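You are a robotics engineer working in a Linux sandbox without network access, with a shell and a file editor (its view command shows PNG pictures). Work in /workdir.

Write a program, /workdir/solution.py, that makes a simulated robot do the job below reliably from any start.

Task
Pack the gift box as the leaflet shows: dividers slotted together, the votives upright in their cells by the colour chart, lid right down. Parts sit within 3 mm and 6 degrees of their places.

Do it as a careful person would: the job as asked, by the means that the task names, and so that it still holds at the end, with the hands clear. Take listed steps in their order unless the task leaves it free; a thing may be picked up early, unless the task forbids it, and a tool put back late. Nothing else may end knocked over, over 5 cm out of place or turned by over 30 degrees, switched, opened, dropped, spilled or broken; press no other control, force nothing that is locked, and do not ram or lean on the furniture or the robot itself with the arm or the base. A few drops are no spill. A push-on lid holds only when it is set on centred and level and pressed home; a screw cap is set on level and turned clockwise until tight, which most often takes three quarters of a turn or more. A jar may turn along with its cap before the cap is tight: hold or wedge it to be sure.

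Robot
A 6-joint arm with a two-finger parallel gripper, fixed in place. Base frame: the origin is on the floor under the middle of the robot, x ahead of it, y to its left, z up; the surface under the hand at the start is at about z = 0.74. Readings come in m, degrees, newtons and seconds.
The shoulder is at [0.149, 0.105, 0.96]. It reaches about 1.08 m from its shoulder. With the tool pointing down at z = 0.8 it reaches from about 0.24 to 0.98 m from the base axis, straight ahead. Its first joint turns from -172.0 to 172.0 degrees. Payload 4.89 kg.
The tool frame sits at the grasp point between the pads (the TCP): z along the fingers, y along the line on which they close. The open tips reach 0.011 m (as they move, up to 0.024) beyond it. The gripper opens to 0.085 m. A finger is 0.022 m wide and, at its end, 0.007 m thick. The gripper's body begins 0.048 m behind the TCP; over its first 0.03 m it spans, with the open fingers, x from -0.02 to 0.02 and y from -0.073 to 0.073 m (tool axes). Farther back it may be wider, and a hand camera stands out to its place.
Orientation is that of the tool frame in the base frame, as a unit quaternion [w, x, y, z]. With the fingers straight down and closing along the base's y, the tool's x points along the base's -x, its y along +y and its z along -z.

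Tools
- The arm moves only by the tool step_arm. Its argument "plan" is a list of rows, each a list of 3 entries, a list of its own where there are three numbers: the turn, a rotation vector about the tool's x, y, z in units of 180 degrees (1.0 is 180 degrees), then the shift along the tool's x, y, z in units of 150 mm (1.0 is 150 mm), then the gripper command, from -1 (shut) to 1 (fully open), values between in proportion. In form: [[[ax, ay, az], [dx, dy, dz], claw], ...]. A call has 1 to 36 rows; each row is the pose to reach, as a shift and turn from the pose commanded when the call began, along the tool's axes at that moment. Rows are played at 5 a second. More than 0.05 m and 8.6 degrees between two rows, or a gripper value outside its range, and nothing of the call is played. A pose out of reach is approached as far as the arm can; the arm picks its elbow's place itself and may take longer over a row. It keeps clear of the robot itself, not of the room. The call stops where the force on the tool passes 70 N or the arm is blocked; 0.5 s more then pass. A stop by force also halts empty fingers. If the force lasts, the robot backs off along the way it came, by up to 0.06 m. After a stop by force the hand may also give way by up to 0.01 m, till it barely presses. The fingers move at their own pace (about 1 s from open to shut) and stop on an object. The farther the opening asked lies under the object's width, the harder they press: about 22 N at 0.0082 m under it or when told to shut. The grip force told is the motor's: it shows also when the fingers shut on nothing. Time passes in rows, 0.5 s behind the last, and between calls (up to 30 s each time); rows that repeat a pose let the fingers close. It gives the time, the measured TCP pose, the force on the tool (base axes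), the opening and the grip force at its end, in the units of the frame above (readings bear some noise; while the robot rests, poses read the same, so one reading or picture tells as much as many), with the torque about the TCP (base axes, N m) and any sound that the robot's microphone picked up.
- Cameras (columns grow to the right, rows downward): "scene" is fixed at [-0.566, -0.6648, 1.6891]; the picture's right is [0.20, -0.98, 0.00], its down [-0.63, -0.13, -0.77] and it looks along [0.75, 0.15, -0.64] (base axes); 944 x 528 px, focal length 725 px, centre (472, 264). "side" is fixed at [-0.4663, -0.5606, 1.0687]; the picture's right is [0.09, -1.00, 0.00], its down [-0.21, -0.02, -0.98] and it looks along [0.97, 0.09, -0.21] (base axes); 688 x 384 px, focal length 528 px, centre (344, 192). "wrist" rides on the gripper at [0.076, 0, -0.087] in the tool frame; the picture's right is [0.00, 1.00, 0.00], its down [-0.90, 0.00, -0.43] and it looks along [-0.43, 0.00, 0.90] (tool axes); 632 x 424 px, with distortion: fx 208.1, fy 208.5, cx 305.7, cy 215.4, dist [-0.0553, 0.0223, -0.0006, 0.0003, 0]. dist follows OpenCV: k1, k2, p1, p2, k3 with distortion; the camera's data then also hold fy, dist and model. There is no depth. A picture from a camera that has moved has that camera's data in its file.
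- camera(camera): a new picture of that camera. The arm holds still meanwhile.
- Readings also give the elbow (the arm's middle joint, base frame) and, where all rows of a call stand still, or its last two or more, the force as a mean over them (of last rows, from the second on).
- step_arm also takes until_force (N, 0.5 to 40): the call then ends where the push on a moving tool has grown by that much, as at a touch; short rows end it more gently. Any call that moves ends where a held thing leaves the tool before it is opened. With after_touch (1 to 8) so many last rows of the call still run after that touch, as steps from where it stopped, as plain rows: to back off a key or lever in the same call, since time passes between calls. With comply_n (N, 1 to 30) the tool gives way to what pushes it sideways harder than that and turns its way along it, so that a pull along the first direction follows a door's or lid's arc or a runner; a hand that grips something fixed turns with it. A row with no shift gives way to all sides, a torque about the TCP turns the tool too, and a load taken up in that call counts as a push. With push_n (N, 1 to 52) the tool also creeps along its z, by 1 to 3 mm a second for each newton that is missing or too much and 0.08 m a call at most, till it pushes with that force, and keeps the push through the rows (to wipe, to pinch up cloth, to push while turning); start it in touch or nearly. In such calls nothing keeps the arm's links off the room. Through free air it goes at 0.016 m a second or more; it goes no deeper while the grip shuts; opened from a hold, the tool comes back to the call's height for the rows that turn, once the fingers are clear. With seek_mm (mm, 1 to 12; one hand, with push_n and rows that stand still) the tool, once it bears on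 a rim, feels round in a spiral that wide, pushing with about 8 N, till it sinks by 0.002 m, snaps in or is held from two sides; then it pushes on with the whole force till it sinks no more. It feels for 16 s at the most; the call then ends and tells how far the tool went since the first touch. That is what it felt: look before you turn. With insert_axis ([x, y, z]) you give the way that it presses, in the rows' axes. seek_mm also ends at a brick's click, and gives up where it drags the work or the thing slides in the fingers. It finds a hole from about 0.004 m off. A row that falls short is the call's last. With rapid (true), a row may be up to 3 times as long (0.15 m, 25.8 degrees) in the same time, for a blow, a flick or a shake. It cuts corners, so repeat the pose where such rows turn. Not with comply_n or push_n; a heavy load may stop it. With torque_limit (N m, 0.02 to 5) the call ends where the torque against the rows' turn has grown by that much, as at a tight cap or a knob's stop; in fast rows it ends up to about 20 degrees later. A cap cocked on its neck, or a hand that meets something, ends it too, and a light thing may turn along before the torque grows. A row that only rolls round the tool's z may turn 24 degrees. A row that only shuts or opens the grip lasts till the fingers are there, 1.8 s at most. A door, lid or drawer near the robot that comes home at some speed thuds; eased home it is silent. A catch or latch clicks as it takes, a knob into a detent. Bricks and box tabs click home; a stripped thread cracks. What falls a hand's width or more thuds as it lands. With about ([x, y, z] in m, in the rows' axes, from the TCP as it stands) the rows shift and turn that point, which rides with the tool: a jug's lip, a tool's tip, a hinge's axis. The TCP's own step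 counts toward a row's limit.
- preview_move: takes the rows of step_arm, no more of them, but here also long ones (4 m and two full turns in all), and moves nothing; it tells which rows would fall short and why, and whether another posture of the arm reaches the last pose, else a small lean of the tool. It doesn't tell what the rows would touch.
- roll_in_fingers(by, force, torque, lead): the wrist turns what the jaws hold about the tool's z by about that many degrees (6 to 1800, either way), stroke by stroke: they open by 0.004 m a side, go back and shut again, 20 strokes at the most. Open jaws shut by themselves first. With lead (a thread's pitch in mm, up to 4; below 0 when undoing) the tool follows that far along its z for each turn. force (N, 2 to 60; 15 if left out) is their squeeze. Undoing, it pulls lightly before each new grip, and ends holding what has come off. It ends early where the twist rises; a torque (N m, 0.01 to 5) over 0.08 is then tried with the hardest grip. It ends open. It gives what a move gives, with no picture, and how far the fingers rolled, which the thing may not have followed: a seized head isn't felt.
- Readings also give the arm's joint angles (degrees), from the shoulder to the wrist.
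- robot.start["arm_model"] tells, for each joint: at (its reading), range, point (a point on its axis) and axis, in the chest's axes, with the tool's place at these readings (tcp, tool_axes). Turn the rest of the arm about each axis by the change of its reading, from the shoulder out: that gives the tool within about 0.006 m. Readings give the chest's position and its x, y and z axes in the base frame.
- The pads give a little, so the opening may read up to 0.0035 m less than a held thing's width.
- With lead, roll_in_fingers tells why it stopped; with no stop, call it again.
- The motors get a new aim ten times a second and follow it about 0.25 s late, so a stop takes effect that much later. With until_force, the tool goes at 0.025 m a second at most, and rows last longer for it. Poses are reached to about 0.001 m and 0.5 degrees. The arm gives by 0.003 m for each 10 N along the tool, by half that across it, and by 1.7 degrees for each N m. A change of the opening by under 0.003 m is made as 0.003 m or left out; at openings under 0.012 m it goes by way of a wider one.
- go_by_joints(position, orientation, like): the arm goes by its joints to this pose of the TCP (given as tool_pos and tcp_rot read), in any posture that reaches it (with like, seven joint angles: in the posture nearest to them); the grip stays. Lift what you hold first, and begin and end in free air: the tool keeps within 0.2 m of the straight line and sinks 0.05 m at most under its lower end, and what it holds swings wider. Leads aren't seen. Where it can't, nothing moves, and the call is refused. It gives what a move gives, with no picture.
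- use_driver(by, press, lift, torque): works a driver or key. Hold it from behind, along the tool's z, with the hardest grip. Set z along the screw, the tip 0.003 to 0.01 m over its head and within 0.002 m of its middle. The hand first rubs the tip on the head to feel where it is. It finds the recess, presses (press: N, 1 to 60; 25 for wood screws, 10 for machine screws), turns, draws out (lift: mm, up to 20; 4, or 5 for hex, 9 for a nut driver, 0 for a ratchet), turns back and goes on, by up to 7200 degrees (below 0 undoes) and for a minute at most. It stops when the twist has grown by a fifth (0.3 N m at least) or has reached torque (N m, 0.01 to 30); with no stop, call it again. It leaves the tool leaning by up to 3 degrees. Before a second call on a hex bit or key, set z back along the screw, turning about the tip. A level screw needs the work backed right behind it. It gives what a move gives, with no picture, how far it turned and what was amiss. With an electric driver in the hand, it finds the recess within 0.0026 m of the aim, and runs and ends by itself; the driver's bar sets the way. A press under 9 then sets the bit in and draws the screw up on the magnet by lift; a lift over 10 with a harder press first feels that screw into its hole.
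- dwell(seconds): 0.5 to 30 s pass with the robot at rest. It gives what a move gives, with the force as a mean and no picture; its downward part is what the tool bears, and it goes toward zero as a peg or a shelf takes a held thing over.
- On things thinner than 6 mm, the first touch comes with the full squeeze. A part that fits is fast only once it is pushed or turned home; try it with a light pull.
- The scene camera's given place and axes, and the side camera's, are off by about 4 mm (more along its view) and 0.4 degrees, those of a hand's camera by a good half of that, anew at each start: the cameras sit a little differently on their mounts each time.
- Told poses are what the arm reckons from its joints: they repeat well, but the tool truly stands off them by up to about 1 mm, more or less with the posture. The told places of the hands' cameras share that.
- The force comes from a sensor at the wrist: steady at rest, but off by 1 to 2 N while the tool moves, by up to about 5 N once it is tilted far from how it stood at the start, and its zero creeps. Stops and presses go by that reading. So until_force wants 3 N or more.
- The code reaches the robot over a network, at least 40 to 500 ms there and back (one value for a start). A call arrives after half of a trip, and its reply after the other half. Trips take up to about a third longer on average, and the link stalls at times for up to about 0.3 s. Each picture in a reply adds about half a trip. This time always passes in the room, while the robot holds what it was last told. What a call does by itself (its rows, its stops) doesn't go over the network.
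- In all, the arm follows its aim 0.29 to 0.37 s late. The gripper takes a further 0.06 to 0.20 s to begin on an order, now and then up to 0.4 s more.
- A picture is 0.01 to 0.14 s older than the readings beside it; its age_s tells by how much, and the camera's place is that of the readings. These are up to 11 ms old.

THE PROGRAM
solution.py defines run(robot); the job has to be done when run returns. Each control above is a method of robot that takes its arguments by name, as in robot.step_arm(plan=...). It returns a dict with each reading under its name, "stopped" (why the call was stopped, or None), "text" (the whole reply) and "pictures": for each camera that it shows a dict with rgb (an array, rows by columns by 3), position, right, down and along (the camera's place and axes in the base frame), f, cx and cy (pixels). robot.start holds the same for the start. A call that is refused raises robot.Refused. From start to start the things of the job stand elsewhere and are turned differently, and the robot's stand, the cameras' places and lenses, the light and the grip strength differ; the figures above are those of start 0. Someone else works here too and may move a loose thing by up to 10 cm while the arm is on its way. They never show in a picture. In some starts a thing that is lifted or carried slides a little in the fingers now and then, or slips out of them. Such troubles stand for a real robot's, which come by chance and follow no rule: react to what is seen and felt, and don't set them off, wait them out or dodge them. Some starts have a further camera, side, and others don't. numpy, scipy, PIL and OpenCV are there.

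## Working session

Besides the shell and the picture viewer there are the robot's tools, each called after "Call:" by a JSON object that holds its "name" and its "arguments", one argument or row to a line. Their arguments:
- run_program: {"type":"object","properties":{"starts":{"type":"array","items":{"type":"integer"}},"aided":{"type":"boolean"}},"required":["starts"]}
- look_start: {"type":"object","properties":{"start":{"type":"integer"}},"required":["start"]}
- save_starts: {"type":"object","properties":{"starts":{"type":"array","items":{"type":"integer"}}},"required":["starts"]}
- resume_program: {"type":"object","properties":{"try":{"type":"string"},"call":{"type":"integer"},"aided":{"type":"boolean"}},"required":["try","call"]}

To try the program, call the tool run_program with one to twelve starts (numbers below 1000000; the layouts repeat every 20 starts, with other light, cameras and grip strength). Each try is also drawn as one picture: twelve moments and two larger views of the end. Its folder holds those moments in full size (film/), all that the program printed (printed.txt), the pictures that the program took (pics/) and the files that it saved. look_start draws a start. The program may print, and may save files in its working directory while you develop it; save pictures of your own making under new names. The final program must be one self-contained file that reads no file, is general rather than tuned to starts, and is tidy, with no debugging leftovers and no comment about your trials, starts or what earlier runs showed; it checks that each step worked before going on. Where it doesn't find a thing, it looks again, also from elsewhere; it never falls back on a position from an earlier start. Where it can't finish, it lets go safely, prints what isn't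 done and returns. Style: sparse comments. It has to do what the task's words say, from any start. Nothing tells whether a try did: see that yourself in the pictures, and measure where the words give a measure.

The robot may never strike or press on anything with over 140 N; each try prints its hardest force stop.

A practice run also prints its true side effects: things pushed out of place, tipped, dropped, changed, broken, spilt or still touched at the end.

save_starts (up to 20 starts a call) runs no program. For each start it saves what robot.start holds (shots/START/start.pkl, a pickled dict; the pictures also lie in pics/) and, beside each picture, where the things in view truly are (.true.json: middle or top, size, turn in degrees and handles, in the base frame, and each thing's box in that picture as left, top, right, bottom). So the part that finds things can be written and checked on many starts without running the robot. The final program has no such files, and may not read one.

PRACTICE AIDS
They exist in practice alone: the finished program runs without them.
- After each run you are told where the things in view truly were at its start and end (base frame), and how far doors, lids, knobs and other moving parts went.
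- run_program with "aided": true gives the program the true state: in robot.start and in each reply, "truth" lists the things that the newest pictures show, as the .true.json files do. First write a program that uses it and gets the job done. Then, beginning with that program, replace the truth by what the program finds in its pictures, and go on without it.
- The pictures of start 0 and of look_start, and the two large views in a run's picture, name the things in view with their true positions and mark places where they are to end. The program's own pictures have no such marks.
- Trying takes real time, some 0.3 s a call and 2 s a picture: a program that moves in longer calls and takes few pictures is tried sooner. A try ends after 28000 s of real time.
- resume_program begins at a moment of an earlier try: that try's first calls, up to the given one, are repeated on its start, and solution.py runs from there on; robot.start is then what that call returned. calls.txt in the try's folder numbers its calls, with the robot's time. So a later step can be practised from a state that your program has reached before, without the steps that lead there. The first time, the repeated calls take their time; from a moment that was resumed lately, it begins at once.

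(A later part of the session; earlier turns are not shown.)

```bash
cd /workdir && wc -l src/*.py && cat src/a_view.py src/b_fit.py src/c_things.py
```

```text
  209 src/a_view.py
  128 src/b_fit.py
  207 src/c_things.py
  186 src/d_hand.py
  248 src/e_bench.py
  197 src/f_job.py
  314 src/g_rescue.py
   59 src/h_run.py
  111 src/z_debug.py
 1659 total
"""Packs the votive gift box: dividers, votives by the colour chart, lid."""
import contextlib
import copy

import cv2
import numpy as np
from scipy import ndimage
from scipy.spatial import KDTree
from scipy.spatial.distance import cdist
from scipy.spatial.transform import Rotation

ATTEMPTS = 20
TABLE = 0.74
DOWN = np.diag([-1.0, 1.0, -1.0])
UP = np.array([0.0, 0.0, 1.0])
CAMERA_AT = np.array([0.0757, 0.0, -0.0872])
CAMERA_AXES = np.array([[0, 1, 0], [-0.90254, 0, -0.4306], [-0.4306, 0, 0.90254]]).T

# log(red / green) and log(blue / green), relative to the table top
HUES = {'table': (0.0, 0.0), 'cream': (0.04, -0.11), 'ribbon': (0.15, -0.07),
        'green': (-0.25, -0.11), 'brown': (0.23, -0.35), 'pink': (0.46, 0.0),
        'blue': (-0.36, 0.13), 'yellow': (0.24, -0.70)}
KINDS = list(HUES) + ['dark']
COLOURS = ('pink', 'blue', 'yellow')
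CHANNELS = {'light': (1 / 3, 1 / 3, 1 / 3), 'shade': (-1 / 3, -1 / 3, -1 / 3),
            'brown': (1, 0, -1), 'pink': (1, -0.7, -0.3), 'blue': (-1, 0.3, 0.7),
            'yellow': (0.3, 0.7, -1), 'red': (1, 0, 0), 'unred': (-1, 0, 0)}


def turn(axis, degrees):
    return Rotation.from_euler(axis, degrees, degrees=True).as_matrix()


def frame(position=(0, 0, 0), axes=np.eye(3)):
    result = np.eye(4)
    result[:3, :3], result[:3, 3] = axes, position
    return result


def level(x, y, z, yaw=0.0):
    return frame((x, y, z), turn('z', yaw))


def nudge(step):
    return frame(step[:3], Rotation.from_rotvec(step[3:6]).as_matrix())


def carry(pose, points):
    return np.asarray(points, float) @ pose[:3, :3].T + pose[:3, 3]


def inverse(pose):
    return np.linalg.inv(pose)


def wrap(angle, period=360.0):
    return (angle + period / 2) % period - period / 2


def heading(vector):
    return np.degrees(np.arctan2(vector[1], vector[0]))


def yaw_of(pose):
    return heading(pose[:3, 0])


def tilt_of(pose):
    return np.degrees(np.arccos(np.clip(pose[2, 2], -1, 1)))


def turned_like(pose, other, period):
    """Of the poses that look the same, the one whose heading is nearest to the other's."""
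    return pose @ level(0, 0, 0, period * round(wrap(yaw_of(other) - yaw_of(pose)) / period))


def apart(a, b):
    return np.linalg.norm(a[:2, 3] - b[:2, 3])


def unit(vectors):
    return vectors / np.maximum(np.linalg.norm(vectors, axis=-1, keepdims=True), 1e-12)


def grid(xs, ys, zs):
    return np.stack(np.meshgrid(xs, ys, zs, indexing='ij'), -1).reshape(-1, 3).astype(float)


def ring(radius, z, count):
    angles = np.arange(count) * 2 * np.pi / count
    return np.c_[radius * np.cos(angles), radius * np.sin(angles), np.full(count, z)]


def fourfold(points):
    return np.vstack([np.asarray(points, float) @ turn('z', 90 * k).T for k in range(4)])


def tip_length(opening):
    return 0.0237 - 0.0127 * (opening / 0.085) ** 2.5


class View:
    """A picture with its camera's geometry and its pixels sorted by colour."""

    def __init__(self, picture, mount=np.eye(4), opening=None, white=None):
        self.focal = np.array([picture['f'], picture.get('fy', picture['f'])])
        self.centre = np.array([picture['cx'], picture['cy']]) - 0.5
        self.lens = np.array(picture.get('dist', np.zeros(5)), float)
        u, _, vt = np.linalg.svd(np.array([picture[k] for k in ('right', 'down', 'along')], float).T)
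        self.told = frame(picture['position'], u @ vt)
        self.pose = self.told @ mount
        self.tool = self.told @ inverse(frame(CAMERA_AT, CAMERA_AXES))
        raw = np.asarray(picture['rgb'], np.float32)[..., :3]
        self.white = self.neutral(raw) if white is None else white
        self.rgb = raw / np.float32(self.white)
        self.hidden = np.zeros(raw.shape[:2], np.uint8)
        if opening is not None:
            self.hide_hand(opening)
        self.kinds = self.classify()
        self.cache = {}

    @staticmethod
    def neutral(raw):
        """The colour cast, taken from the bluest large grey area: the table top."""
        logs = np.log(cv2.blur(raw, (5, 5))[::3, ::3].reshape(-1, 3) + 4)
        hue = logs[:, [0, 2]] - logs[:, [1]]
        hue = hue[(logs[:, 1] > np.median(logs[:, 1]) - 0.3) & (np.abs(hue) < 0.17).all(1)]
        if len(hue) < 100:
            return np.ones(3)
        blueness = hue[:, 1] - hue[:, 0]
        red, blue = np.median(hue[blueness >= np.percentile(blueness, 85)], 0)
        return np.exp([red, 0.0, blue])

    def classify(self):
        smooth = cv2.GaussianBlur(self.rgb, (0, 0), 0.8) + 4
        red, blue = np.log(smooth[..., 0] / smooth[..., 1]), np.log(smooth[..., 2] / smooth[..., 1])
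        kinds = np.argmin([(red - u) ** 2 + (blue - v) ** 2 for u, v in HUES.values()], 0)
        dark = (kinds < 3) & (smooth[..., 1] < 0.36 * np.percentile(smooth[::4, ::4, 1], 90))
        return np.where(dark, KINDS.index('dark'), kinds).astype(np.uint8)

    def hide_hand(self, opening):
        half, tip = opening / 2, tip_length(opening) + 0.001
        pad = (0.012, [(half - 0.001, tip), (half + 0.009, tip), (half + 0.016, tip - 0.02),
                       (half - 0.001, tip - 0.04), (half + 0.016, tip - 0.04)])
        link = (0.02, [(half + 0.001, tip - 0.042), (half + 0.02, tip - 0.04), (half + 0.036, tip - 0.055),
                       (0.076, -0.07), (0.02, -0.09), (half / 2, -0.06)])
        palm = (0.03, [(0, -0.06), (0.04, -0.06), (0.04, -0.09), (0, -0.09)])
        for side in (1, -1):
            for depth, outline in (pad, link, palm):
                corners = [(x, side * y, z) for x in (-depth, depth) for y, z in outline]
                self.hidden |= self.outline(carry(self.tool, corners))
        self.hidden[:6] = 1
        self.hidden = cv2.dilate(self.hidden, np.ones((5, 5), np.uint8))

    def outline(self, points):
        """The mask of a convex body."""
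        mask = np.zeros_like(self.hidden)
        corners = np.round(self.project(points)).astype(np.int32)
        return cv2.fillConvexPoly(mask, cv2.convexHull(corners), 1)

    def without(self, bodies):
        """The same view with these bodies masked out."""
        other = copy.copy(self)
        other.hidden = np.bitwise_or.reduce([self.hidden] + [self.outline(points) for points in bodies])
        return other

    def plain(self, points, pose=None):
        """Image coordinates at unit focal length, before the lens distorts them."""
        pose = self.pose if pose is None else pose
        local = (np.asarray(points) - pose[:3, 3]) @ pose[:3, :3]
        return np.clip(local[..., :2] / np.maximum(local[..., 2:], 1e-4), -2.5, 2.5)

    def project(self, points, pose=None):
        xy = self.plain(points, pose)
        x, y = xy[..., 0], xy[..., 1]
        k1, k2, p1, p2, k3 = self.lens
        r = x * x + y * y
        gain = 1 + r * (k1 + r * (k2 + r * k3))
        bent = np.stack([x * gain + 2 * p1 * x * y + p2 * (r + 2 * x * x),
                         y * gain + p1 * (r + 2 * y * y) + 2 * p2 * x * y], -1)
        return bent * self.focal + self.centre

    def read(self, image, pixels, outside=0.0):
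        pixels = np.asarray(pixels, np.float32)
        flat = pixels.reshape(len(pixels), -1, 2)
        values = cv2.remap(image, flat, None, cv2.INTER_LINEAR,
                           borderMode=cv2.BORDER_CONSTANT, borderValue=outside)
        return values.reshape(pixels.shape[:-1])

    def layer(self, name):
        """A 0..1 map of kinds joined by '|'; a leading '!' inverts it."""
        if name not in self.cache:
            wanted = [KINDS.index(kind) for kind in name.lstrip('!').split('|')]
            self.cache[name] = (np.isin(self.kinds, wanted) != name.startswith('!')).astype(np.float32)
        return self.cache[name]

    def channel(self, name):
        if ('channel', name) not in self.cache:
            self.cache['channel', name] = self.rgb @ np.float32(CHANNELS[name])
        return self.cache['channel', name]

    def open_at(self, pixels):
        return self.read(np.float32(self.hidden == 0), pixels) > 0.99

    def share(self, name, points):
        """The share of the visible points that show this kind; NaN if few are visible."""
        pixels = self.project(points)
        seen = self.open_at(pixels)
        return float(self.read(self.layer(name), pixels)[seen].mean()) if seen.mean() > 0.25 else np.nan


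def search(views, parts, yaws, centre, radius, pitch=0.004, count=1, spacing=0.03, unseen=0.45):
    """Slides a template over the table. Each part is a kind and points that should show it.

    Returns the best (score, pose) pairs; the score is the product of the parts' shares.
    """
    margin = int(max(np.linalg.norm(points[:, :2], axis=1).max() for _, points in parts) / pitch) + 2
    size = 2 * int(radius / pitch) + 1
    steps = (np.arange(size + 2 * margin) - margin - size // 2) * pitch
    planes, maps = {}, {}

    def plan(kind, z):
        if z not in planes:
            points = grid(centre[0] + steps, centre[1] + steps, [TABLE + z]).reshape(len(steps), -1, 3)
            pixels = [view.project(points) for view in views]
            planes[z] = [(view, at, view.open_at(at)) for view, at in zip(views, pixels)]
        if (kind, z) not in maps:
            total = sum(view.read(view.layer(kind), at) * seen for view, at, seen in planes[z])
            number = sum(np.float32(seen) for _, _, seen in planes[z])
            maps[kind, z] = np.where(number > 0, total / np.maximum(number, 1), np.float32(unseen))
        return maps[kind, z]

    best, best_yaw = np.zeros((size, size), np.float32), np.zeros((size, size))
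    for yaw in yaws:
        score = np.ones_like(best)
        for kind, points in parts:
            total = np.zeros_like(best)
            shifts = np.round((points @ turn('z', yaw).T)[:, :2] / pitch).astype(int) + margin
            for (i, j), z in zip(shifts, points[:, 2]):
                total += plan(kind, round(z, 4))[i:i + size, j:j + size]
            score *= total / len(points)
        score = cv2.GaussianBlur(score, (0, 0), 0.7)
        best_yaw[score > best] = yaw
        best = np.maximum(best, score)
    found = []
    offsets = steps[margin:-margin]
    for _ in range(count):
        i, j = np.unravel_index(best.argmax(), best.shape)
        found.append((float(best[i, j]), level(centre[0] + offsets[i], centre[1] + offsets[j], TABLE, best_yaw[i, j])))
        best[np.hypot(offsets[:, None] - offsets[i], offsets[None] - offsets[j]) < spacing] = 0
    return found


class Edges:
    """Points on a body's edges, in its own frame. The channel rises towards `bright`."""

    def __init__(self, points, along, bright, channel):
        self.points = np.asarray(points, float).reshape(-1, 3)
        self.along = np.broadcast_to(np.asarray(along, float), self.points.shape)
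        self.bright = np.broadcast_to(np.asarray(bright, float), self.points.shape)
        self.channel = channel

    def where(self, keep):
        return Edges(self.points[keep], self.along[keep], self.bright[keep], self.channel)


def silhouette(view, pose, corners, channel, gap=3.0):
    """The outline of a convex body as this view sees it."""
    flat = view.plain(carry(pose, corners)) * view.focal
    hull = cv2.convexHull(np.float32(flat), returnPoints=False)[:, 0]
    first, second = hull, np.roll(hull, -1)
    lengths = np.linalg.norm(flat[second] - flat[first], axis=1)
    ends = np.cumsum(lengths)
    marks = np.arange(gap / 2, max(ends[-1], gap), max(gap, ends[-1] / 300))
    side = np.minimum(np.searchsorted(ends, marks), len(ends) - 1)
    along = corners[second[side]] - corners[first[side]]
    points = corners[second[side]] - along * ((ends[side] - marks) / np.maximum(lengths[side], 1e-6))[:, None]
    return Edges(points, unit(along), unit(corners.mean(0) - points), channel)


def trace(view, pose, edges, reach):
    """Finds each edge point in the picture: body points, found pixels, normals, which were found."""
    world = carry(pose, edges.points)
    pixels = view.project(world)
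    tangent = unit(view.project(world + 1e-4 * edges.along @ pose[:3, :3].T) - pixels)
    normal = tangent[:, ::-1] * (1, -1)
    towards = view.project(world + 1e-4 * edges.bright @ pose[:3, :3].T) - pixels
    normal = normal * np.sign((towards * normal).sum(1))[:, None]
    seen = view.open_at((pixels[:, None] + np.array([-2, 2])[:, None] * normal[:, None])).all(1)
    if not seen.any():
        return np.zeros((0, 3)), np.zeros((0, 2)), np.zeros((0, 2)), np.zeros(0, bool)
    pixels, normal, tangent = pixels[seen], normal[seen], tangent[seen]
    offsets = np.arange(-reach - 2, reach + 2.01, 0.5)
    comb = (pixels[:, None, None] + offsets[:, None, None] * normal[:, None, None]
            + np.array([-1, 0, 1])[:, None] * tangent[:, None, None])
    profile = view.read(view.channel(edges.channel), comb).mean(2)
    slope = 2 * ndimage.gaussian_filter1d(profile, 1.2, axis=1, order=1)[:, 3:-3]
    offsets = offsets[3:-3]
    rows, k = np.arange(len(slope)), slope[:, 1:-1].argmax(1) + 1
    before, top, after = slope[rows, k - 1], slope[rows, k], slope[rows, k + 1]
    shift = offsets[k] + 0.5 * np.clip((before - after) / np.minimum(2 * (before - 2 * top + after), -1e-6), -1, 1)
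    found = (top >= before) & (top >= after) & (top > 3.0)
    return edges.points[seen], pixels + shift[:, None] * normal, normal, found


def settle(residuals, start, spread, scale):
    """Robust Gauss-Newton; `spread` says how far each unknown may be expected to stray from 0."""
    values, spread = np.array(start, float), np.asarray(spread, float)
    free = np.flatnonzero(spread)
    for _ in range(5):
        misses = residuals(values)
        slopes = np.array([(residuals(values + 1e-6 * np.eye(len(values))[k]) - misses) / 1e-6 for k in free]).T
        weighted = slopes.T / (1 + (misses / scale) ** 2)
        prior = 1 / spread[free] ** 2
        values[free] -= np.linalg.solve(weighted @ slopes + np.diag(prior), weighted @ misses + prior * values[free])
    return values


def fit(views, model, pose, spread, reaches=(6, 3, 2)):
    """Fits a body's pose to its edges. Returns it with the share of edge points that agree."""
    step = np.zeros(6)
    for reach in reaches:
        now = pose @ nudge(step)
        traced = [(view,) + trace(view, now, edges, reach) for view in views for edges in model(view, now)]
        traced = [item for item in traced if len(item[1])]
        if sum(item[4].sum() for item in traced) < 8:
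            return pose, 0.0

        def residuals(values):
            moved = pose @ nudge(values)
            return np.concatenate([((view.project(carry(moved, points)) - pixels) * normal).sum(1)[found]
                                   for view, points, pixels, normal, found in traced])

        step = settle(residuals, step, spread, max(0.5, reach / 4))
    nearest = min(np.linalg.norm(view.pose[:3, 3] - pose[:3, 3]) for view in views)
    agree = np.abs(residuals(step)) < np.clip(0.001 * views[0].focal[0] / nearest, 1, 1.6)
    return pose @ nudge(step), float(agree.sum() / sum(len(item[1]) for item in traced))


# Every body's frame lies in the middle of its foot, z up.
RIM, FLOOR, GROOVE, CELL = 0.0378, 0.0076, 0.0238, 0.0477
CARD_HEIGHT, CARD_FOOT, RACK_SLOTS = 0.030, 0.012, (-0.06, -0.02, 0.02, 0.06)
VOTIVE_HEIGHT, LID_HEIGHT = 0.050, 0.0635
CARD = np.vstack([grid([-0.0738, 0.0738], [-0.00135, 0.00135], [0.002, 0.028]),
                  grid([-0.0718, 0.0718], [-0.00135, 0.00135], [0, CARD_HEIGHT])])
VOTIVE = np.vstack([ring(0.0168, 0, 48), ring(0.0197, 0.048, 48), ring(0.0172, VOTIVE_HEIGHT, 48)])
LID = grid([-0.081, 0.081], [-0.081, 0.081], [0, LID_HEIGHT])
BOX = grid([-0.081, 0.081], [-0.081, 0.081], [0, RIM])
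RACK = np.vstack([grid([-0.06, 0.06], [-0.08, 0.08], [0, 0.008]), grid([-0.056, 0.056], [-0.08, 0.08], [0.022])])
BODIES = {'card': CARD, 'votive': VOTIVE, 'lid': LID}
ON_TABLE = (0.02, 0.02, 0.001, 0, 0, 0.2)
ANYHOW = (0.01, 0.01, 0.01, 0.2, 0.2, 0.2)
WOOD = 'brown|yellow'


def board(across, up):
    """Points on the sloping face of the leaflet or the chart, seen from the front."""
    return grid(across, up, [0]) @ turn('x', 62).T


DISCS = board([-0.039, 0, 0.039], [0.107, 0.068, 0.029]).reshape(3, 3, 3).transpose(1, 0, 2)
BOX_TEMPLATE = [('cream', fourfold(grid([0.066], np.linspace(-0.06, 0.06, 6), [RIM]))),
                ('!cream', fourfold(grid([0.084], np.linspace(-0.07, 0.07, 6), [RIM]))),
                ('table', fourfold(grid([0.112], [-0.05, 0, 0.05], [0]))),
                ('!table', fourfold(grid([0.073], [-0.072, 0], [RIM])))]
LID_TEMPLATE = [('green', fourfold(grid([0.017, 0.045, 0.074], [0.017, 0.045, 0.074], [LID_HEIGHT]))),
                ('ribbon', fourfold(grid([0.03, 0.05, 0.07], [-0.003, 0.003], [LID_HEIGHT])))]
RACK_TEMPLATE = [(WOOD, grid([-0.054, 0.054], np.linspace(-0.074, 0.074, 7), [0.012])),
                 (WOOD, grid(np.linspace(-0.054, 0.054, 5), [-0.074, 0, 0.074], [0.012])),
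                 ('!' + WOOD, grid([-0.068, 0.068], [-0.078, -0.04, 0, 0.04, 0.078], [0.012])),
                 ('!' + WOOD, grid(np.linspace(-0.05, 0.05, 5), [-0.09, 0.09], [0.012]))]
CHART_TEMPLATE = [('pink|blue|yellow', DISCS.reshape(-1, 3)),
                  ('cream', board([-0.0195, 0.0195], [0.0485, 0.0875])),
                  ('cream', np.vstack([board([-0.064, 0.064], [0.029, 0.068, 0.107]), board([-0.04, 0, 0.04], [0.14])]))]
LEAFLET_TEMPLATE = [('cream', board(np.linspace(-0.2, 0.2, 12), [0.012])),
                    ('cream', board([-0.2, 0.2], [0.012, 0.06, 0.12])),
                    ('table', grid(np.linspace(-0.2, 0.2, 12), [-0.012], [0])),
                    ('table', board([-0.225], [0.0, 0.012])), ('table', board([0.225], [0.0, 0.012])),
                    ('green', board([0.09, 0.125], [0.025, 0.065]))]
PACKED_TEMPLATE = [('!table', fourfold(grid([0.073], np.linspace(-0.072, 0.048, 6), [RIM]))),
                   ('table', fourfold(grid([0.112], [-0.05, 0, 0.05], [0]))),
                   ('!green', grid([-CELL, 0, CELL], [-CELL, 0, CELL], [RIM])),
                   ('green|cream|dark', fourfold(grid([0.0765], np.linspace(-0.072, 0.048, 6), [RIM]))),
                   ('!cream', fourfold(grid([0.084], np.linspace(-0.07, 0.07, 6), [RIM])))]
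TEMPLATES = {'box': (BOX_TEMPLATE, range(0, 90, 6), 0.35), 'lid': (LID_TEMPLATE, range(0, 90, 6), 0.4),
             'rack': (RACK_TEMPLATE, range(0, 180, 6), 0.3), 'chart': (CHART_TEMPLATE, range(0, 360, 8), 0.45),
             'leaflet': (LEAFLET_TEMPLATE, range(0, 360, 3), 0.4)}


def span(half, step=0.006):
    return np.linspace(-half, half, int(2 * half / step) + 2)


SOLIDS = {'votive': np.vstack([ring(0.019, z, 16) for z in (0.002, 0.018, 0.034, 0.05)]),
          'box': np.vstack([fourfold(grid([0.071, 0.079], span(0.079), [RIM])),
                            fourfold(grid([0.079], span(0.079), [0.019])), grid(span(0.07, 0.02), span(0.07, 0.02), [FLOOR])]),
          'lid': np.vstack([fourfold(grid([0.081], span(0.081, 0.01), [0, 0.03, LID_HEIGHT])),
                            grid(span(0.07, 0.02), span(0.07, 0.02), [LID_HEIGHT]), ring(0.0125, 0.084, 6)]),
          'rack': np.vstack([grid(span(0.06, 0.01), span(0.08, 0.01), [0.008]),
                             grid([-0.056, -0.043, 0.043, 0.056], span(0.08), [0.022])]),
          'card': grid(span(0.074), [0], [0, 0.015, CARD_HEIGHT]),
          'chart': np.vstack([board(span(0.07, 0.02), np.linspace(0, 0.157, 9)), grid(span(0.07, 0.02), [0.08], [0, 0.06])]),
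          'leaflet': np.vstack([board(span(0.21, 0.02), np.linspace(0, 0.3, 16)), grid(span(0.21, 0.02), [0.07, 0.14], [0, 0.1])])}


def votive_template(colour):
    return [(colour, ring(0.014, 0.048, 8)), (shaded(colour), ring(0.012, 0.028, 6)),
            (shaded(colour), ring(0.011, 0.008, 6))]


def shaded(colour):
    return WOOD if colour == 'yellow' else colour


def box_edges(view, pose):
    spots = np.arange(-0.068, 0.069, 0.003)
    eye = inverse(pose) @ view.pose[:, 3]
    edges = []
    for offset, facing, ys in ((0.075, -1, spots[np.abs(np.abs(spots) - GROOVE) > 0.005]), (0.078, 1, spots)):
        points = fourfold(grid([offset], ys, [RIM]))
        outward = fourfold(np.tile([1, 0, 0], (len(ys), 1)))
        side = Edges(points, np.cross(UP, outward), facing * outward, 'light')
        edges.append(side if facing < 0 else side.where((unit(eye[:3] - points) * outward).sum(1) < -0.15))
    return edges


def lid_edges(view, pose):
    spots = np.arange(0.028, 0.078, 0.003)
    ribbons = [Edges(fourfold(grid(spots, [side * 0.0093], [LID_HEIGHT])), fourfold(np.tile([1, 0, 0], (len(spots), 1))),
                     fourfold(np.tile([0, -side, 0], (len(spots), 1))), 'red') for side in (1, -1)]
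    return ribbons + [silhouette(view, pose, LID, 'unred', 5)]


def righted(pose):
    """A pose stood upright, as a divider that leans in the rack is by the grip."""
    return level(*carry(pose, (0, 0, 0.005))[:2], pose[2, 3], yaw_of(pose))


def rack_edges(view, pose):
    return [silhouette(view, pose, RACK, 'brown')]


def card_edges(view, pose):
    return [silhouette(view, pose, CARD, 'brown', 1)]


def card_end_edges(view, pose):
    """The ends of a divider, which stand out from the rack."""
    edges = silhouette(view, pose, CARD, 'brown', 1)
    rack = view.outline(carry(pose @ level(0, 0, -CARD_FOOT), RACK * (1.04, 2, 1)))
    return [edges.where(view.read(np.float32(rack), view.project(carry(pose, edges.points))) < 0.1)]


def votive_edges(colour, above=-1.0):
    def model(view, pose):
        edges = silhouette(view, pose, VOTIVE, colour, 2)
        edges = edges.where(edges.points[:, 2] > above)
        if not len(edges.points):
            return []
        pixels = view.project(carry(pose, edges.points))
        beyond = pixels + 5 * unit(pixels - pixels.mean(0))
        alone = view.read(view.layer(colour), beyond) < 0.5
        return [edges.where(alone) if alone.mean() > 0.6 else edges]
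    return model


class Thing:
    """A body; its sort is a votive's colour, or whether a divider's slots are to face up or down."""

    def __init__(self, kind, pose, sort=None):
        self.kind, self.pose, self.sort = kind, pose, sort

    def __str__(self):
        return {'card': f'divider (slots {self.sort})', 'votive': f'{self.sort} votive'}.get(self.kind, self.kind)

    def at(self, pose):
        return Thing(self.kind, pose, self.sort)

    def like(self, other):
        return (self.kind, self.sort) == (other.kind, other.sort)

    @property
    def edges(self):
        models = {'box': box_edges, 'lid': lid_edges, 'rack': rack_edges, 'card': card_edges}
        boxed = self.pose[2, 3] > TABLE + FLOOR / 2
        return models.get(self.kind) or votive_edges(self.sort, 0.035 if boxed else -1.0)

    def measure(self, view):
        """Where a part that stands ready is seen, and the share of its edges that agree."""
        if self.kind != 'card':
            return fit([view], self.edges, self.pose, (0.02, 0.02, 0, 0, 0, 0.2 * (self.kind == 'lid')), (9, 4, 2))
        fits = [fit([view], card_end_edges, self.pose @ frame(axes=turn('x', lean)), (0.01, 0.003, 0.0005, 0.05, 0, 0.02))
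                for lean in (0, -9, 9)]
        return max(fits, key=lambda item: round(item[1], 1))


def fit_mount(views, box):
    """Fits the hand camera's true place on its mount, and the box, to several views of the box."""
    values = np.zeros(12)
    spread = (0.005,) * 3 + (0.008,) * 3 + (0.02, 0.02, 0.0007, 0, 0, 0.2)
    for reach in (9, 6, 4, 3, 2, 2):
        traced = []
        for view in views:
            view.pose, now = view.told @ nudge(values[:6]), box @ nudge(values[6:])
            seen, _ = fit([view], box_edges, now, (0.02, 0.02, 0.01, 0, 0, 0.2), (reach, reach / 2, 2))
            traced += [(view,) + trace(view, seen, edges, 2) for edges in box_edges(view, seen)]

        def residuals(guess):
            mount, pose = nudge(guess[:6]), box @ nudge(guess[6:])
            return np.concatenate([((view.project(carry(pose, points), view.told @ mount) - pixels) * normal).sum(1)[found]
                                   for view, points, pixels, normal, found in traced]) / 3

        values = settle(residuals, values, spread, max(0.15, (reach - 2) / 3))
    mount, box = nudge(values[:6]), box @ nudge(values[6:])
    agreement = []
    for view in views:
        view.pose = view.told @ mount
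        seen, share = fit([view], box_edges, box, ON_TABLE, (2,))
        agreement.append(share if apart(seen, box) < 0.001 else 0.0)
    return mount, box, agreement


def chart_colours(view, chart):
    """The chart's colours, top row first, or None if they aren't plain to see."""
    patch = ring(0.007, 0, 6) @ turn('x', 62).T
    shares = np.array([[view.share(colour, carry(chart, disc + patch)) for colour in COLOURS]
                       for disc in DISCS.reshape(-1, 3)])
    pattern = [COLOURS[k] for k in shares.argmax(1)]
    return pattern if (shares.max(1) > 0.7).all() and all(pattern.count(colour) == 3 for colour in COLOURS) else None


def notch_depth(view, card):
    """How much the top edge of a divider darkens where its slots would open."""
    dips = []
    for x in (-GROOVE, GROOVE):
        xs = x + np.arange(-0.012, 0.0121, 0.0005)
        pixels = view.project(carry(card, grid(xs, np.linspace(-0.002, 0.002, 9), [CARD_HEIGHT]))).reshape(len(xs), 9, 2)
        if view.open_at(pixels).all():
            strip = view.read(view.channel('light'), pixels)
            flanks = np.abs(xs - x) > 0.006
            line = strip[:, strip[flanks].mean(0).argmax()]
            trend = np.polyval(np.polyfit(xs[flanks], line[flanks], 1), xs)
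            dips.append(np.abs(line / trend - 1)[np.abs(xs - x) < 0.003].mean())
    return dips
```

```bash
cd /workdir && cat src/d_hand.py src/e_bench.py
```

```text
WRIST_RADIUS = 0.055


class Setback(Exception):
    """A step didn't work; the table has to be looked over before going on."""


class Stuck(Exception):
    """The job can't go on."""


def pointing_down(position, yaw, lean=0.0):
    """A pose of the hand; at a yaw equal to its bearing the camera is on the robot's side."""
    return frame(position, turn('z', yaw) @ DOWN @ turn('y', -lean))


def facing(pose):
    return heading(pose[:3, 1]) - 90


def lean_of(pose):
    return 180 - tilt_of(pose)


def twist(pose):
    """How far the wrist is turned from the middle of its range."""
    return wrap(facing(pose) - heading(pose[:3, 3]) + 12)


def raised(pose, height):
    return frame((0, 0, height)) @ pose


def at_height(pose, z):
    return raised(pose, z - pose[2, 3])


def between(a, b, share):
    spin = Rotation.from_matrix(a[:3, :3].T @ b[:3, :3]).as_rotvec()
    return frame(a[:3, 3] + share * (b[:3, 3] - a[:3, 3]), a[:3, :3] @ Rotation.from_rotvec(share * spin).as_matrix())


def angle_between(a, b):
    return np.degrees(Rotation.from_matrix(a[:3, :3].T @ b[:3, :3]).magnitude())


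def waypoints(stops, stride):
    """Poses along straight legs, at most a stride apart, closer at the start and the end."""
    legs = [max(np.linalg.norm(b[:3, 3] - a[:3, 3]) / stride, angle_between(a, b) / 8, 1e-6)
            for a, b in zip(stops, stops[1:])]
    ends = np.cumsum(legs)
    count = int(ends[-1] + 2.6) if ends[-1] > 0.4 else 1
    steps = np.minimum(1, 0.4 * np.minimum(np.arange(count) + 1, count - np.arange(count)))
    marks = np.cumsum(steps) / steps.sum() * ends[-1]
    chosen = np.minimum(np.searchsorted(ends, marks), len(legs) - 1)
    return [between(stops[k], stops[k + 1], 1 - (ends[k] - mark) / legs[k]) for k, mark in zip(chosen, marks)]


def hand_blocks(opening):
    """Boxes that enclose one half of the hand, in the tool's frame."""
    half, tip = opening / 2, tip_length(opening)
    return np.array([((-0.011, half, tip - 0.008), (0.011, half + 0.008, tip)),
                     ((-0.011, half, tip - 0.033), (0.011, half + 0.013, tip - 0.008)),
                     ((-0.014, half, tip - 0.045), (0.014, half + 0.02, tip - 0.033)),
                     ((-0.02, 0, -0.09), (0.02, half + 0.034, tip - 0.045)),
                     ((-0.02, 0, -0.09), (0.02, 0.066, -0.052)),
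                     ((-0.06, 0, -0.28), (0.05, 0.05, -0.085)),
                     ((0.04, 0, -0.14), (0.112, 0.028, -0.075))])


def wrist_balls(pose):
    """The middles of balls that enclose the arm's wrist joints."""
    last = carry(pose, (0, 0, -0.242))
    left = turn('z', heading(last) + 75)[:, 0]
    middle = last - 0.1 * unit(np.cross(pose[:3, 2], left))
    return np.array([last, middle, middle - 0.06 * left, middle - 0.127 * left])


def underside(pose, opening, load=None):
    """The height above the table of the lowest point of the hand and of what it holds."""
    up = pose[2, :3] * (1, -np.sign(pose[2, 1]), 1)
    lows = [pose[2, 3] + (hand_blocks(opening) * up).min(1).sum(1).min(), wrist_balls(pose)[:, 2].min() - WRIST_RADIUS]
    if load:
        lows.append(carry(pose @ load.pose, BODIES[load.kind])[:, 2].min())
    return min(lows) - TABLE


def clearance(pose, opening, points, load=None):
    """The least distance from these points to the wrist, the hand and what it holds."""
    local = carry(inverse(pose), points)
    folded = np.c_[local[:, 0], np.abs(local[:, 1]), local[:, 2]]
    gaps = [(folded, low, high) for low, high in hand_blocks(opening)]
    if load:
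        gaps.append((carry(inverse(load.pose), local), BODIES[load.kind].min(0), BODIES[load.kind].max(0)))
    hand = min((np.maximum(np.maximum(low - at, at - high), 0) ** 2).sum(1).min() for at, low, high in gaps)
    return min(np.sqrt(hand), cdist(wrist_balls(pose), points).min() - WRIST_RADIUS)


class Hand:
    """The arm with its gripper and its camera."""

    def __init__(self, robot):
        self.robot, self.reading = robot, robot.start
        self.aim, self.unsure = self.pose, True
        self.opening, self.load, self.grip, self.left_at = 0.085, None, 0.0, None
        self.mount, self.white = np.eye(4), None

    @property
    def pose(self):
        w, x, y, z = self.reading['tcp_rot']
        return frame(self.reading['tool_pos'], Rotation.from_quat([x, y, z, w]).as_matrix())

    @property
    def width(self):
        return self.reading['gripper_width']

    def rows(self, poses):
        steps = [inverse(self.aim) @ pose for pose in poses]
        return [[(Rotation.from_matrix(step[:3, :3]).as_rotvec() / np.pi).tolist(), (step[:3, 3] / 0.15).tolist(),
                 float(np.clip(self.opening / 0.0425 - 1, -1, 1))] for step in steps]

    def play(self, poses, **options):
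        """One call of the arm. Rows count from the commanded pose, which is tracked here."""
        start = self.aim
        self.reading = self.robot.step_arm(plan=self.rows(poses), **options)
        stopped = self.reading['stopped']
        trust = 1.0 if stopped or self.unsure else min(1.0, 0.35 + 3 * np.linalg.norm(poses[-1][:3, 3] - start[:3, 3]))
        log('   play', len(poses), options, self.reading['t'], ps(self.pose), 'miss', np.round((self.pose - poses[-1])[:3, 3] * 1e3, 1), round(angle_between(self.pose, poses[-1]), 2), self.reading['contact_force'], self.width, (stopped or '')[:70], level=2)  #D
        note(self)  #D
        self.aim, self.unsure = between(poses[-1], self.pose, trust), bool(stopped)
        if self.load and (self.width < self.grip / 2 or 'left the tool' in (stopped or '')):
            lost, self.load, self.left_at = self.load, None, self.pose[:3, 3]
            raise Setback(f'the {lost} slipped out of the fingers')
        return not stopped

    def move(self, *stops, stride=0.04, **options):
        """Goes through the stops. False if the arm was stopped on the way."""
        poses = waypoints((self.aim,) + stops, stride) + [stops[-1]]
        calls = -(-len(poses) // 22)
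        size = -(-len(poses) // calls)
        return all(self.play(poses[k:k + size], **options) for k in range(0, len(poses), size))

    def feel(self, goal, force=4.0):
        """Goes slowly to the goal. False if it touched something first."""
        return self.move(goal, stride=0.01, until_force=force)

    def wiggle(self, start, depth):
        """Sinks from the start in small circles, so that an edge finds its way into a slot."""
        radii = 0.0015 * np.minimum(1, np.minimum(np.arange(1, 25) / 2, np.arange(23, -1, -1) / 4))
        self.play([frame(turn('z', 45 * k) @ (radius, 0, -depth * k / 23)) @ start for k, radius in enumerate(radii)],
                  until_force=8)

    def press(self, force):
        """Pushes straight down with this force, for as long as the tool sinks."""
        for _ in range(5):
            height = self.pose[2, 3]
            self.play([self.aim] * 5, push_n=force, insert_axis=(-self.aim[2, :3]).tolist())
            self.aim, self.unsure = self.pose, True
            log('   pressed', np.round((self.pose[2, 3] - height) * 1e3, 1), self.reading['contact_force'])  #D
            if self.pose[2, 3] > height - 0.001:
                break

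    def set_fingers(self, opening):
        self.opening = opening
        self.play([self.aim] * 2)

    def let_go(self, opening):
        self.load, self.left_at = None, self.pose[:3, 3]
        self.set_fingers(opening)

    def reaches(self, *poses):
        reply = self.robot.preview_move(plan=self.rows(poses))
        log('   preview', reply['text'], level=2)  #D
        return 'every row is in reach' in reply['text']

    def load_bodies(self, pose):
        return [carry(pose @ self.load.pose, BODIES[self.load.kind] * 1.08)] if self.load else []

    def look(self):
        reply = self.robot.camera(camera='wrist')
        view = View(reply['pictures']['wrist'], self.mount, self.width, self.white)
        self.white = view.white
        keep(reply, view, self)  #D
        return view


class Bench:
    """What stands where on the table, and how the hand gets about above it."""

    def __init__(self, robot):
        self.robot, self.hand = robot, Hand(robot)
        self.fixtures, self.loose, self.places, self.packed = {}, [], [], []
        self.views, self.failures = [], []

    @property
    def box(self):
        return self.fixtures['box']

    def everything(self):
        return [*self.fixtures.values(), *self.loose, *(place.at(self.box.pose @ place.pose) for place in self.packed)]

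    def obstacles(self, *ignored):
        points = [carry(thing.pose, SOLIDS[thing.kind]) for thing in self.everything() if thing not in ignored]
        return np.vstack(points + [[(0, 0, -1)]])

    def route(self, start, goal, opening, load):
        """Stops that lead up, across and over the goal, clear of everything if that can be had."""
        points = self.obstacles()

        def stops(lift, inward):
            ends = [raised(pose, max(0, 0.08 + lift - underside(pose, opening, load))) for pose in (start, goal)]
            middle = between(*ends, 0.5)
            spin = wrap(heading(middle[:3, 3]) - 12 + (twist(start) + twist(goal)) / 2 - facing(middle))
            middle[:3, :3] = turn('z', 180 * round(spin / 180)) @ middle[:3, :3]
            middle[:2, 3] -= inward * unit(middle[:2, 3])
            return [ends[0], middle, ends[1]]

        def room(option):
            return min(clearance(pose, opening, points, load) for pose in waypoints(option, 0.03))

        options = [stops(lift, inward) for lift in (0, 0.03, 0.06) for inward in (0, 0.04, 0.08)]
        return next((option for option in options if room(option) > 0.011), None) or max(options, key=room)

    def travel(self, goal, opening=None):
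        hand = self.hand
        hand.opening = hand.opening if opening is None else opening
        near = apart(hand.aim, goal) < 0.02 and angle_between(hand.aim, goal) < 10
        stops = [] if near else self.route(hand.aim, goal, max(hand.width, hand.opening), hand.load)
        if not hand.move(*stops, goal, stride=0.03 if hand.load else 0.04):
            raise Setback('the arm was stopped on its way')

    def look_from(self, pose):
        self.travel(pose, None if self.hand.load else 0.085)
        return self.hand.look()

    def overview(self, place, side=0.0, reach=1.0):
        spot = turn('z', side) @ np.array([place[0], place[1], 1.09])
        spot[:2] = unit(spot[:2]) * np.clip(reach * np.linalg.norm(spot[:2]), 0.38, 0.7)
        if not self.fixtures and self.hand.aim[2, 3] < 1.07:
            self.hand.move(at_height(self.hand.aim, 1.09))
        return self.look_from(pointing_down(spot, heading(spot)))

    def overviews(self, place, wide=False):
        stations = ((-50, 1.0), (-15, 0.7), (12, 1.3), (42, 1.2)) if wide else ((22, 1.0), (0, 1.0), (-28, 1.0))
        return [self.overview(place, side, reach) for side, reach in stations]

    def box_area(self):
        """Roughly where the box is: first by a fixed camera's hint, else by looking around."""
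        pictures = self.robot.start['pictures']
        hints = [] if 'scene' not in pictures else search(
            [View(pictures['scene'])], BOX_TEMPLATE, range(0, 90, 10), (0, 0), 1.0, pitch=0.008, count=2, spacing=0.1)
        for spot in [pose[:2, 3] for _, pose in hints] + [turn('z', k)[:2, 0] * 0.55 for k in (-40, 0, 40, -80, 80)]:
            if 0.3 < np.linalg.norm(spot) < 0.95:
                score, pose = search([self.overview(spot)], BOX_TEMPLATE, range(0, 90, 6), spot, 0.4, pitch=0.005)[0]
                log('box', round(score, 2), ps(pose))  #D
                if score > TEMPLATES['box'][2]:
                    return pose[:2, 3]
        raise Stuck('the box was not found')

    def find_fixtures(self, views, place):
        """Finds the large things in the views. Returns the kinds that weren't seen."""
        unseen = []
        for kind, (template, yaws, least) in TEMPLATES.items():
            known = self.fixtures.get(kind)
            if kind == 'box' and known:
                template, least = PACKED_TEMPLATE, 0.2
            centre, radius = (known.pose[:2, 3], 0.16) if known and kind != 'lid' else (place, 0.6)
            score, pose = search(views, template, yaws, centre, radius, pitch=0.005)[0]
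            log(kind, round(score, 2), ps(pose))  #D
            if score < least:
                unseen.append(kind)
                continue
            if known:
                pose = turned_like(pose, known.pose, yaws.stop)
            self.fixtures[kind] = Thing(kind, pose)
        return unseen

    def survey(self):
        """Finds the large things, reads the chart and sets the places in the box."""
        self.fixtures, place = {}, self.box_area()
        views = self.overviews(place)
        if self.find_fixtures(views, place):
            self.find_fixtures(views + self.overviews(place, wide=True), place)
        for kind in set(TEMPLATES) - set(self.fixtures):
            raise Setback(f'the {kind} was not found')
        pattern = self.read_chart()
        self.calibrate()
        self.box.pose = turned_like(self.box.pose, self.fixtures['leaflet'].pose, 90)
        cells = [level(x, y, FLOOR) for y in (CELL, 0, -CELL) for x in (-CELL, 0, CELL)]
        self.places = [Thing('card', level(0, y, FLOOR), 'up') for y in (GROOVE, -GROOVE)]
        self.places += [Thing('card', level(x, 0, FLOOR, 90), 'down') for x in (GROOVE, -GROOVE)]
        self.places += [Thing('votive', cell, colour) for colour in COLOURS
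                        for cell, wanted in zip(cells, pattern) if wanted == colour]

    def read_chart(self):
        chart = self.fixtures['chart']
        for x, z in ((0, 0.3), (-0.06, 0.27), (0.06, 0.27)):
            view = self.look_from(pointing_down(carry(chart.pose, (x, -0.1, z)), yaw_of(chart.pose) + 90, 18))
            score, pose = search([view], CHART_TEMPLATE, range(0, 360, 4), chart.pose[:2, 3], 0.14, pitch=0.003)[0]
            pattern = chart_colours(view, pose)
            log('chart', round(score, 2), ps(pose), pattern)  #D
            if score > 0.6 and pattern:
                chart.pose = pose
                return pattern
        raise Setback('the colour chart could not be read')

    def calibrate(self):
        views, box = [], self.box.pose
        for yaw, lean, z in ((-12, 0, 0.9), (-72, 0, 0.84), (-12, 15, 0.85), (48, 0, 0.84)):
            views.append(self.look_from(pointing_down((*box[:2, 3], z), heading(box[:3, 3]) + yaw, lean)))
            if len(views) == 1:
                box = search(views, BOX_TEMPLATE, range(0, 90, 3), box[:2, 3], 0.12, pitch=0.003)[0][1]
        mount, box, agreement = fit_mount(views, box)
        log('calibrated', np.round(mount[:3, 3] * 1e3, 2), np.round(Rotation.from_matrix(mount[:3, :3]).as_rotvec(degrees=True), 2), ps(box), np.round(agreement, 2), err(box, 'gift box'))  #D
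        if min(agreement) < 0.6:
            raise Setback('the views of the box do not agree')
        self.hand.mount, self.box.pose = mount, box

    def refit(self, thing, view, reaches=(4, 2)):
        """Measures the box or the rack afresh, past the votives in it and the load in the hand."""
        bodies = [carry(self.box.pose @ place.pose, VOTIVE * 1.05) for place in self.packed if place.kind == 'votive']
        view = view.without(bodies + self.hand.load_bodies(view.tool))
        pose, share = fit([view], thing.edges, thing.pose, (0.01, 0.01, 0.0005, 0, 0, 0.1), reaches)
        log('  refit', thing, round(share, 2), 'shift', np.round((pose - thing.pose)[:3, 3] * 1e3, 1), round(wrap(yaw_of(pose) - yaw_of(thing.pose)), 2), err(pose, thing.kind))  #D
        if share < (0.6 if thing is self.box else 0.35):
            raise Setback(f'the {thing} is not where it was')
        thing.pose = at_height(pose, np.clip(pose[2, 3], TABLE - 0.001, TABLE + 0.001))

    def in_cell(self, place, view):
        """The votive of the right colour that the view shows upright in this cell, or None."""
        pose = self.box.pose @ place.pose
        seen, share = place.at(pose).measure(view)
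        colour = view.share(place.sort, carry(seen, ring(0.012, VOTIVE_HEIGHT, 12)))
        log('  sits', place, round(share, 2), round(colour, 2), round(apart(seen, pose) * 1e3, 1), np.round((seen - pose)[:2, 3] * 1e3, 1), err(seen, 'votive'))  #D
        return place.at(seen) if share > 0.55 and colour > 0.7 and apart(seen, pose) < 0.006 else None

    def inspect_box(self):
        """Measures the box and the votives in it; one that isn't in its cell no longer counts as packed."""
        box = self.box
        view = self.look_from(pointing_down((*box.pose[:2, 3], 0.88), heading(box.pose[:3, 3]) - 12, -10))
        self.refit(box, view, (10, 5, 2))
        found = {place: self.in_cell(place, view) for place in self.packed if place.kind == 'votive'}
        self.packed = [place for place in self.packed if found.get(place, True)]
        return found

    def find_cards(self):
        rack = self.fixtures['rack']
        options = [pointing_down((*rack.pose[:2, 3], 0.88), yaw_of(rack.pose) + k) for k in (90, 270)]
        view = self.look_from(min(options, key=lambda pose: abs(twist(pose))))
        self.refit(rack, view, (10, 5, 2))
        cards = []
        for y in RACK_SLOTS:
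            pose, share = Thing('card', rack.pose @ level(0, y, CARD_FOOT)).measure(view)
            ends = view.share(WOOD, carry(pose, grid([-0.069, 0.069], [0], [0.008, 0.015, 0.022])))
            dips = notch_depth(view, pose)
            log('  slot', y, round(share, 2), round(ends, 2), np.round(dips, 2), round(tilt_of(pose), 1), err(pose, 'card'))  #D
            if share > 0.75 and ends > 0.6 and dips:
                cards.append(Thing('card', righted(pose), 'up' if np.mean(dips) > 0.17 else 'down'))
        return cards

    def find_votives(self, views):
        votives = []
        for colour in COLOURS:
            for score, pose in search(views, votive_template(colour), [0], self.box.pose[:2, 3], 0.6, pitch=0.003, count=4):
                pose, share = fit(views, votive_edges(colour), pose, (0.01, 0.01, 0, 0, 0, 0), (3, 2))
                log(colour, round(score, 2), round(share, 2), ps(pose))  #D
                if score > 0.7 and share > 0.6 and np.abs((inverse(self.box.pose) @ pose)[:2, 3]).max() > 0.09:
                    votives.append(Thing('votive', pose, colour))
        return votives

    def missing(self):
        """The places that have no part standing ready for them."""
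        spare, short = list(self.loose), []
        for place in self.places:
            if place not in self.packed:
                match = next((thing for thing in spare if thing.like(place)), None)
                if match:
                    spare.remove(match)
                else:
                    short.append(place)
        return short

    def trusted(self, thing):
        """False if the usual pick has twice failed on the thing as it stands."""
        return sum(other.like(thing) and apart(other.pose, thing.pose) < 0.008 for other in self.failures) < 2

    def lid_ready(self, views):
        lid = self.fixtures['lid']
        pose, share = fit(views, lid_edges, lid.pose, ANYHOW)
        log('lid', round(share, 2), ps(pose))  #D
        lid.pose = level(*pose[:2, 3], TABLE, yaw_of(pose))
        return share > 0.6 and tilt_of(pose) < 3 and pose[2, 3] < TABLE + 0.005 and self.trusted(lid)

    def take_stock(self):
        """Finds everything anew. Returns a part that isn't ready to be picked, if there is one."""
        place = self.box.pose[:2, 3]
        self.views = self.overviews(place)
        unseen = self.find_fixtures(self.views, place)
        if unseen:
            self.views += self.overviews(place, wide=True)
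            unseen = self.find_fixtures(self.views, place)
        self.loose = list(filter(self.trusted, self.find_votives(self.views)))
        if 'lid' in unseen or not self.lid_ready(self.views):
            self.fixtures.pop('lid', None)
            return Thing('lid', np.eye(4))
        if self.packed:
            self.inspect_box()
        if any(place.kind == 'card' and place not in self.packed for place in self.places):
            self.loose += filter(self.trusted, self.find_cards())
        return next(iter(self.missing()), None)

    def free_spots(self, radius):
        """Places of bare table within easy reach, the roomiest first. The load hides part of what is seen now."""
        steps, earlier = span(0.9, 0.01), self.views
        spots = grid(steps, steps, [TABLE]).reshape(len(steps), -1, 3)

        def bareness(views):
            pixels = [view.project(spots) for view in views]
            return sum(view.open_at(at) * (2 * view.read(view.layer('table'), at) - 1) for view, at in zip(views, pixels))

        now = [view.without(self.hand.load_bodies(view.tool)) for view in self.overviews(self.box.pose[:2, 3])]
        bare = ndimage.median_filter((bareness(earlier) > 0) & (bareness(now) > -1.5), 3)
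        spots = spots.reshape(-1, 3)
        gaps = np.minimum(ndimage.distance_transform_edt(bare, 0.01).ravel(),
                          KDTree(self.obstacles()[:, :2]).query(spots[:, :2])[0])
        merit = np.minimum(gaps, 0.14) - 0.2 * np.abs(np.linalg.norm(spots[:, :2], axis=1) - 0.62)
        chosen = []
        for k in sorted(np.flatnonzero(gaps > radius), key=lambda k: -merit[k]):
            if len(chosen) < 10 and all(np.linalg.norm(spots[k] - other) > 0.04 for other in chosen):
                chosen.append(spots[k])
        log('  spots', np.round(chosen, 2)[:, :2].tolist() if chosen else None, gaps.max().round(3))  #D
        return chosen
```

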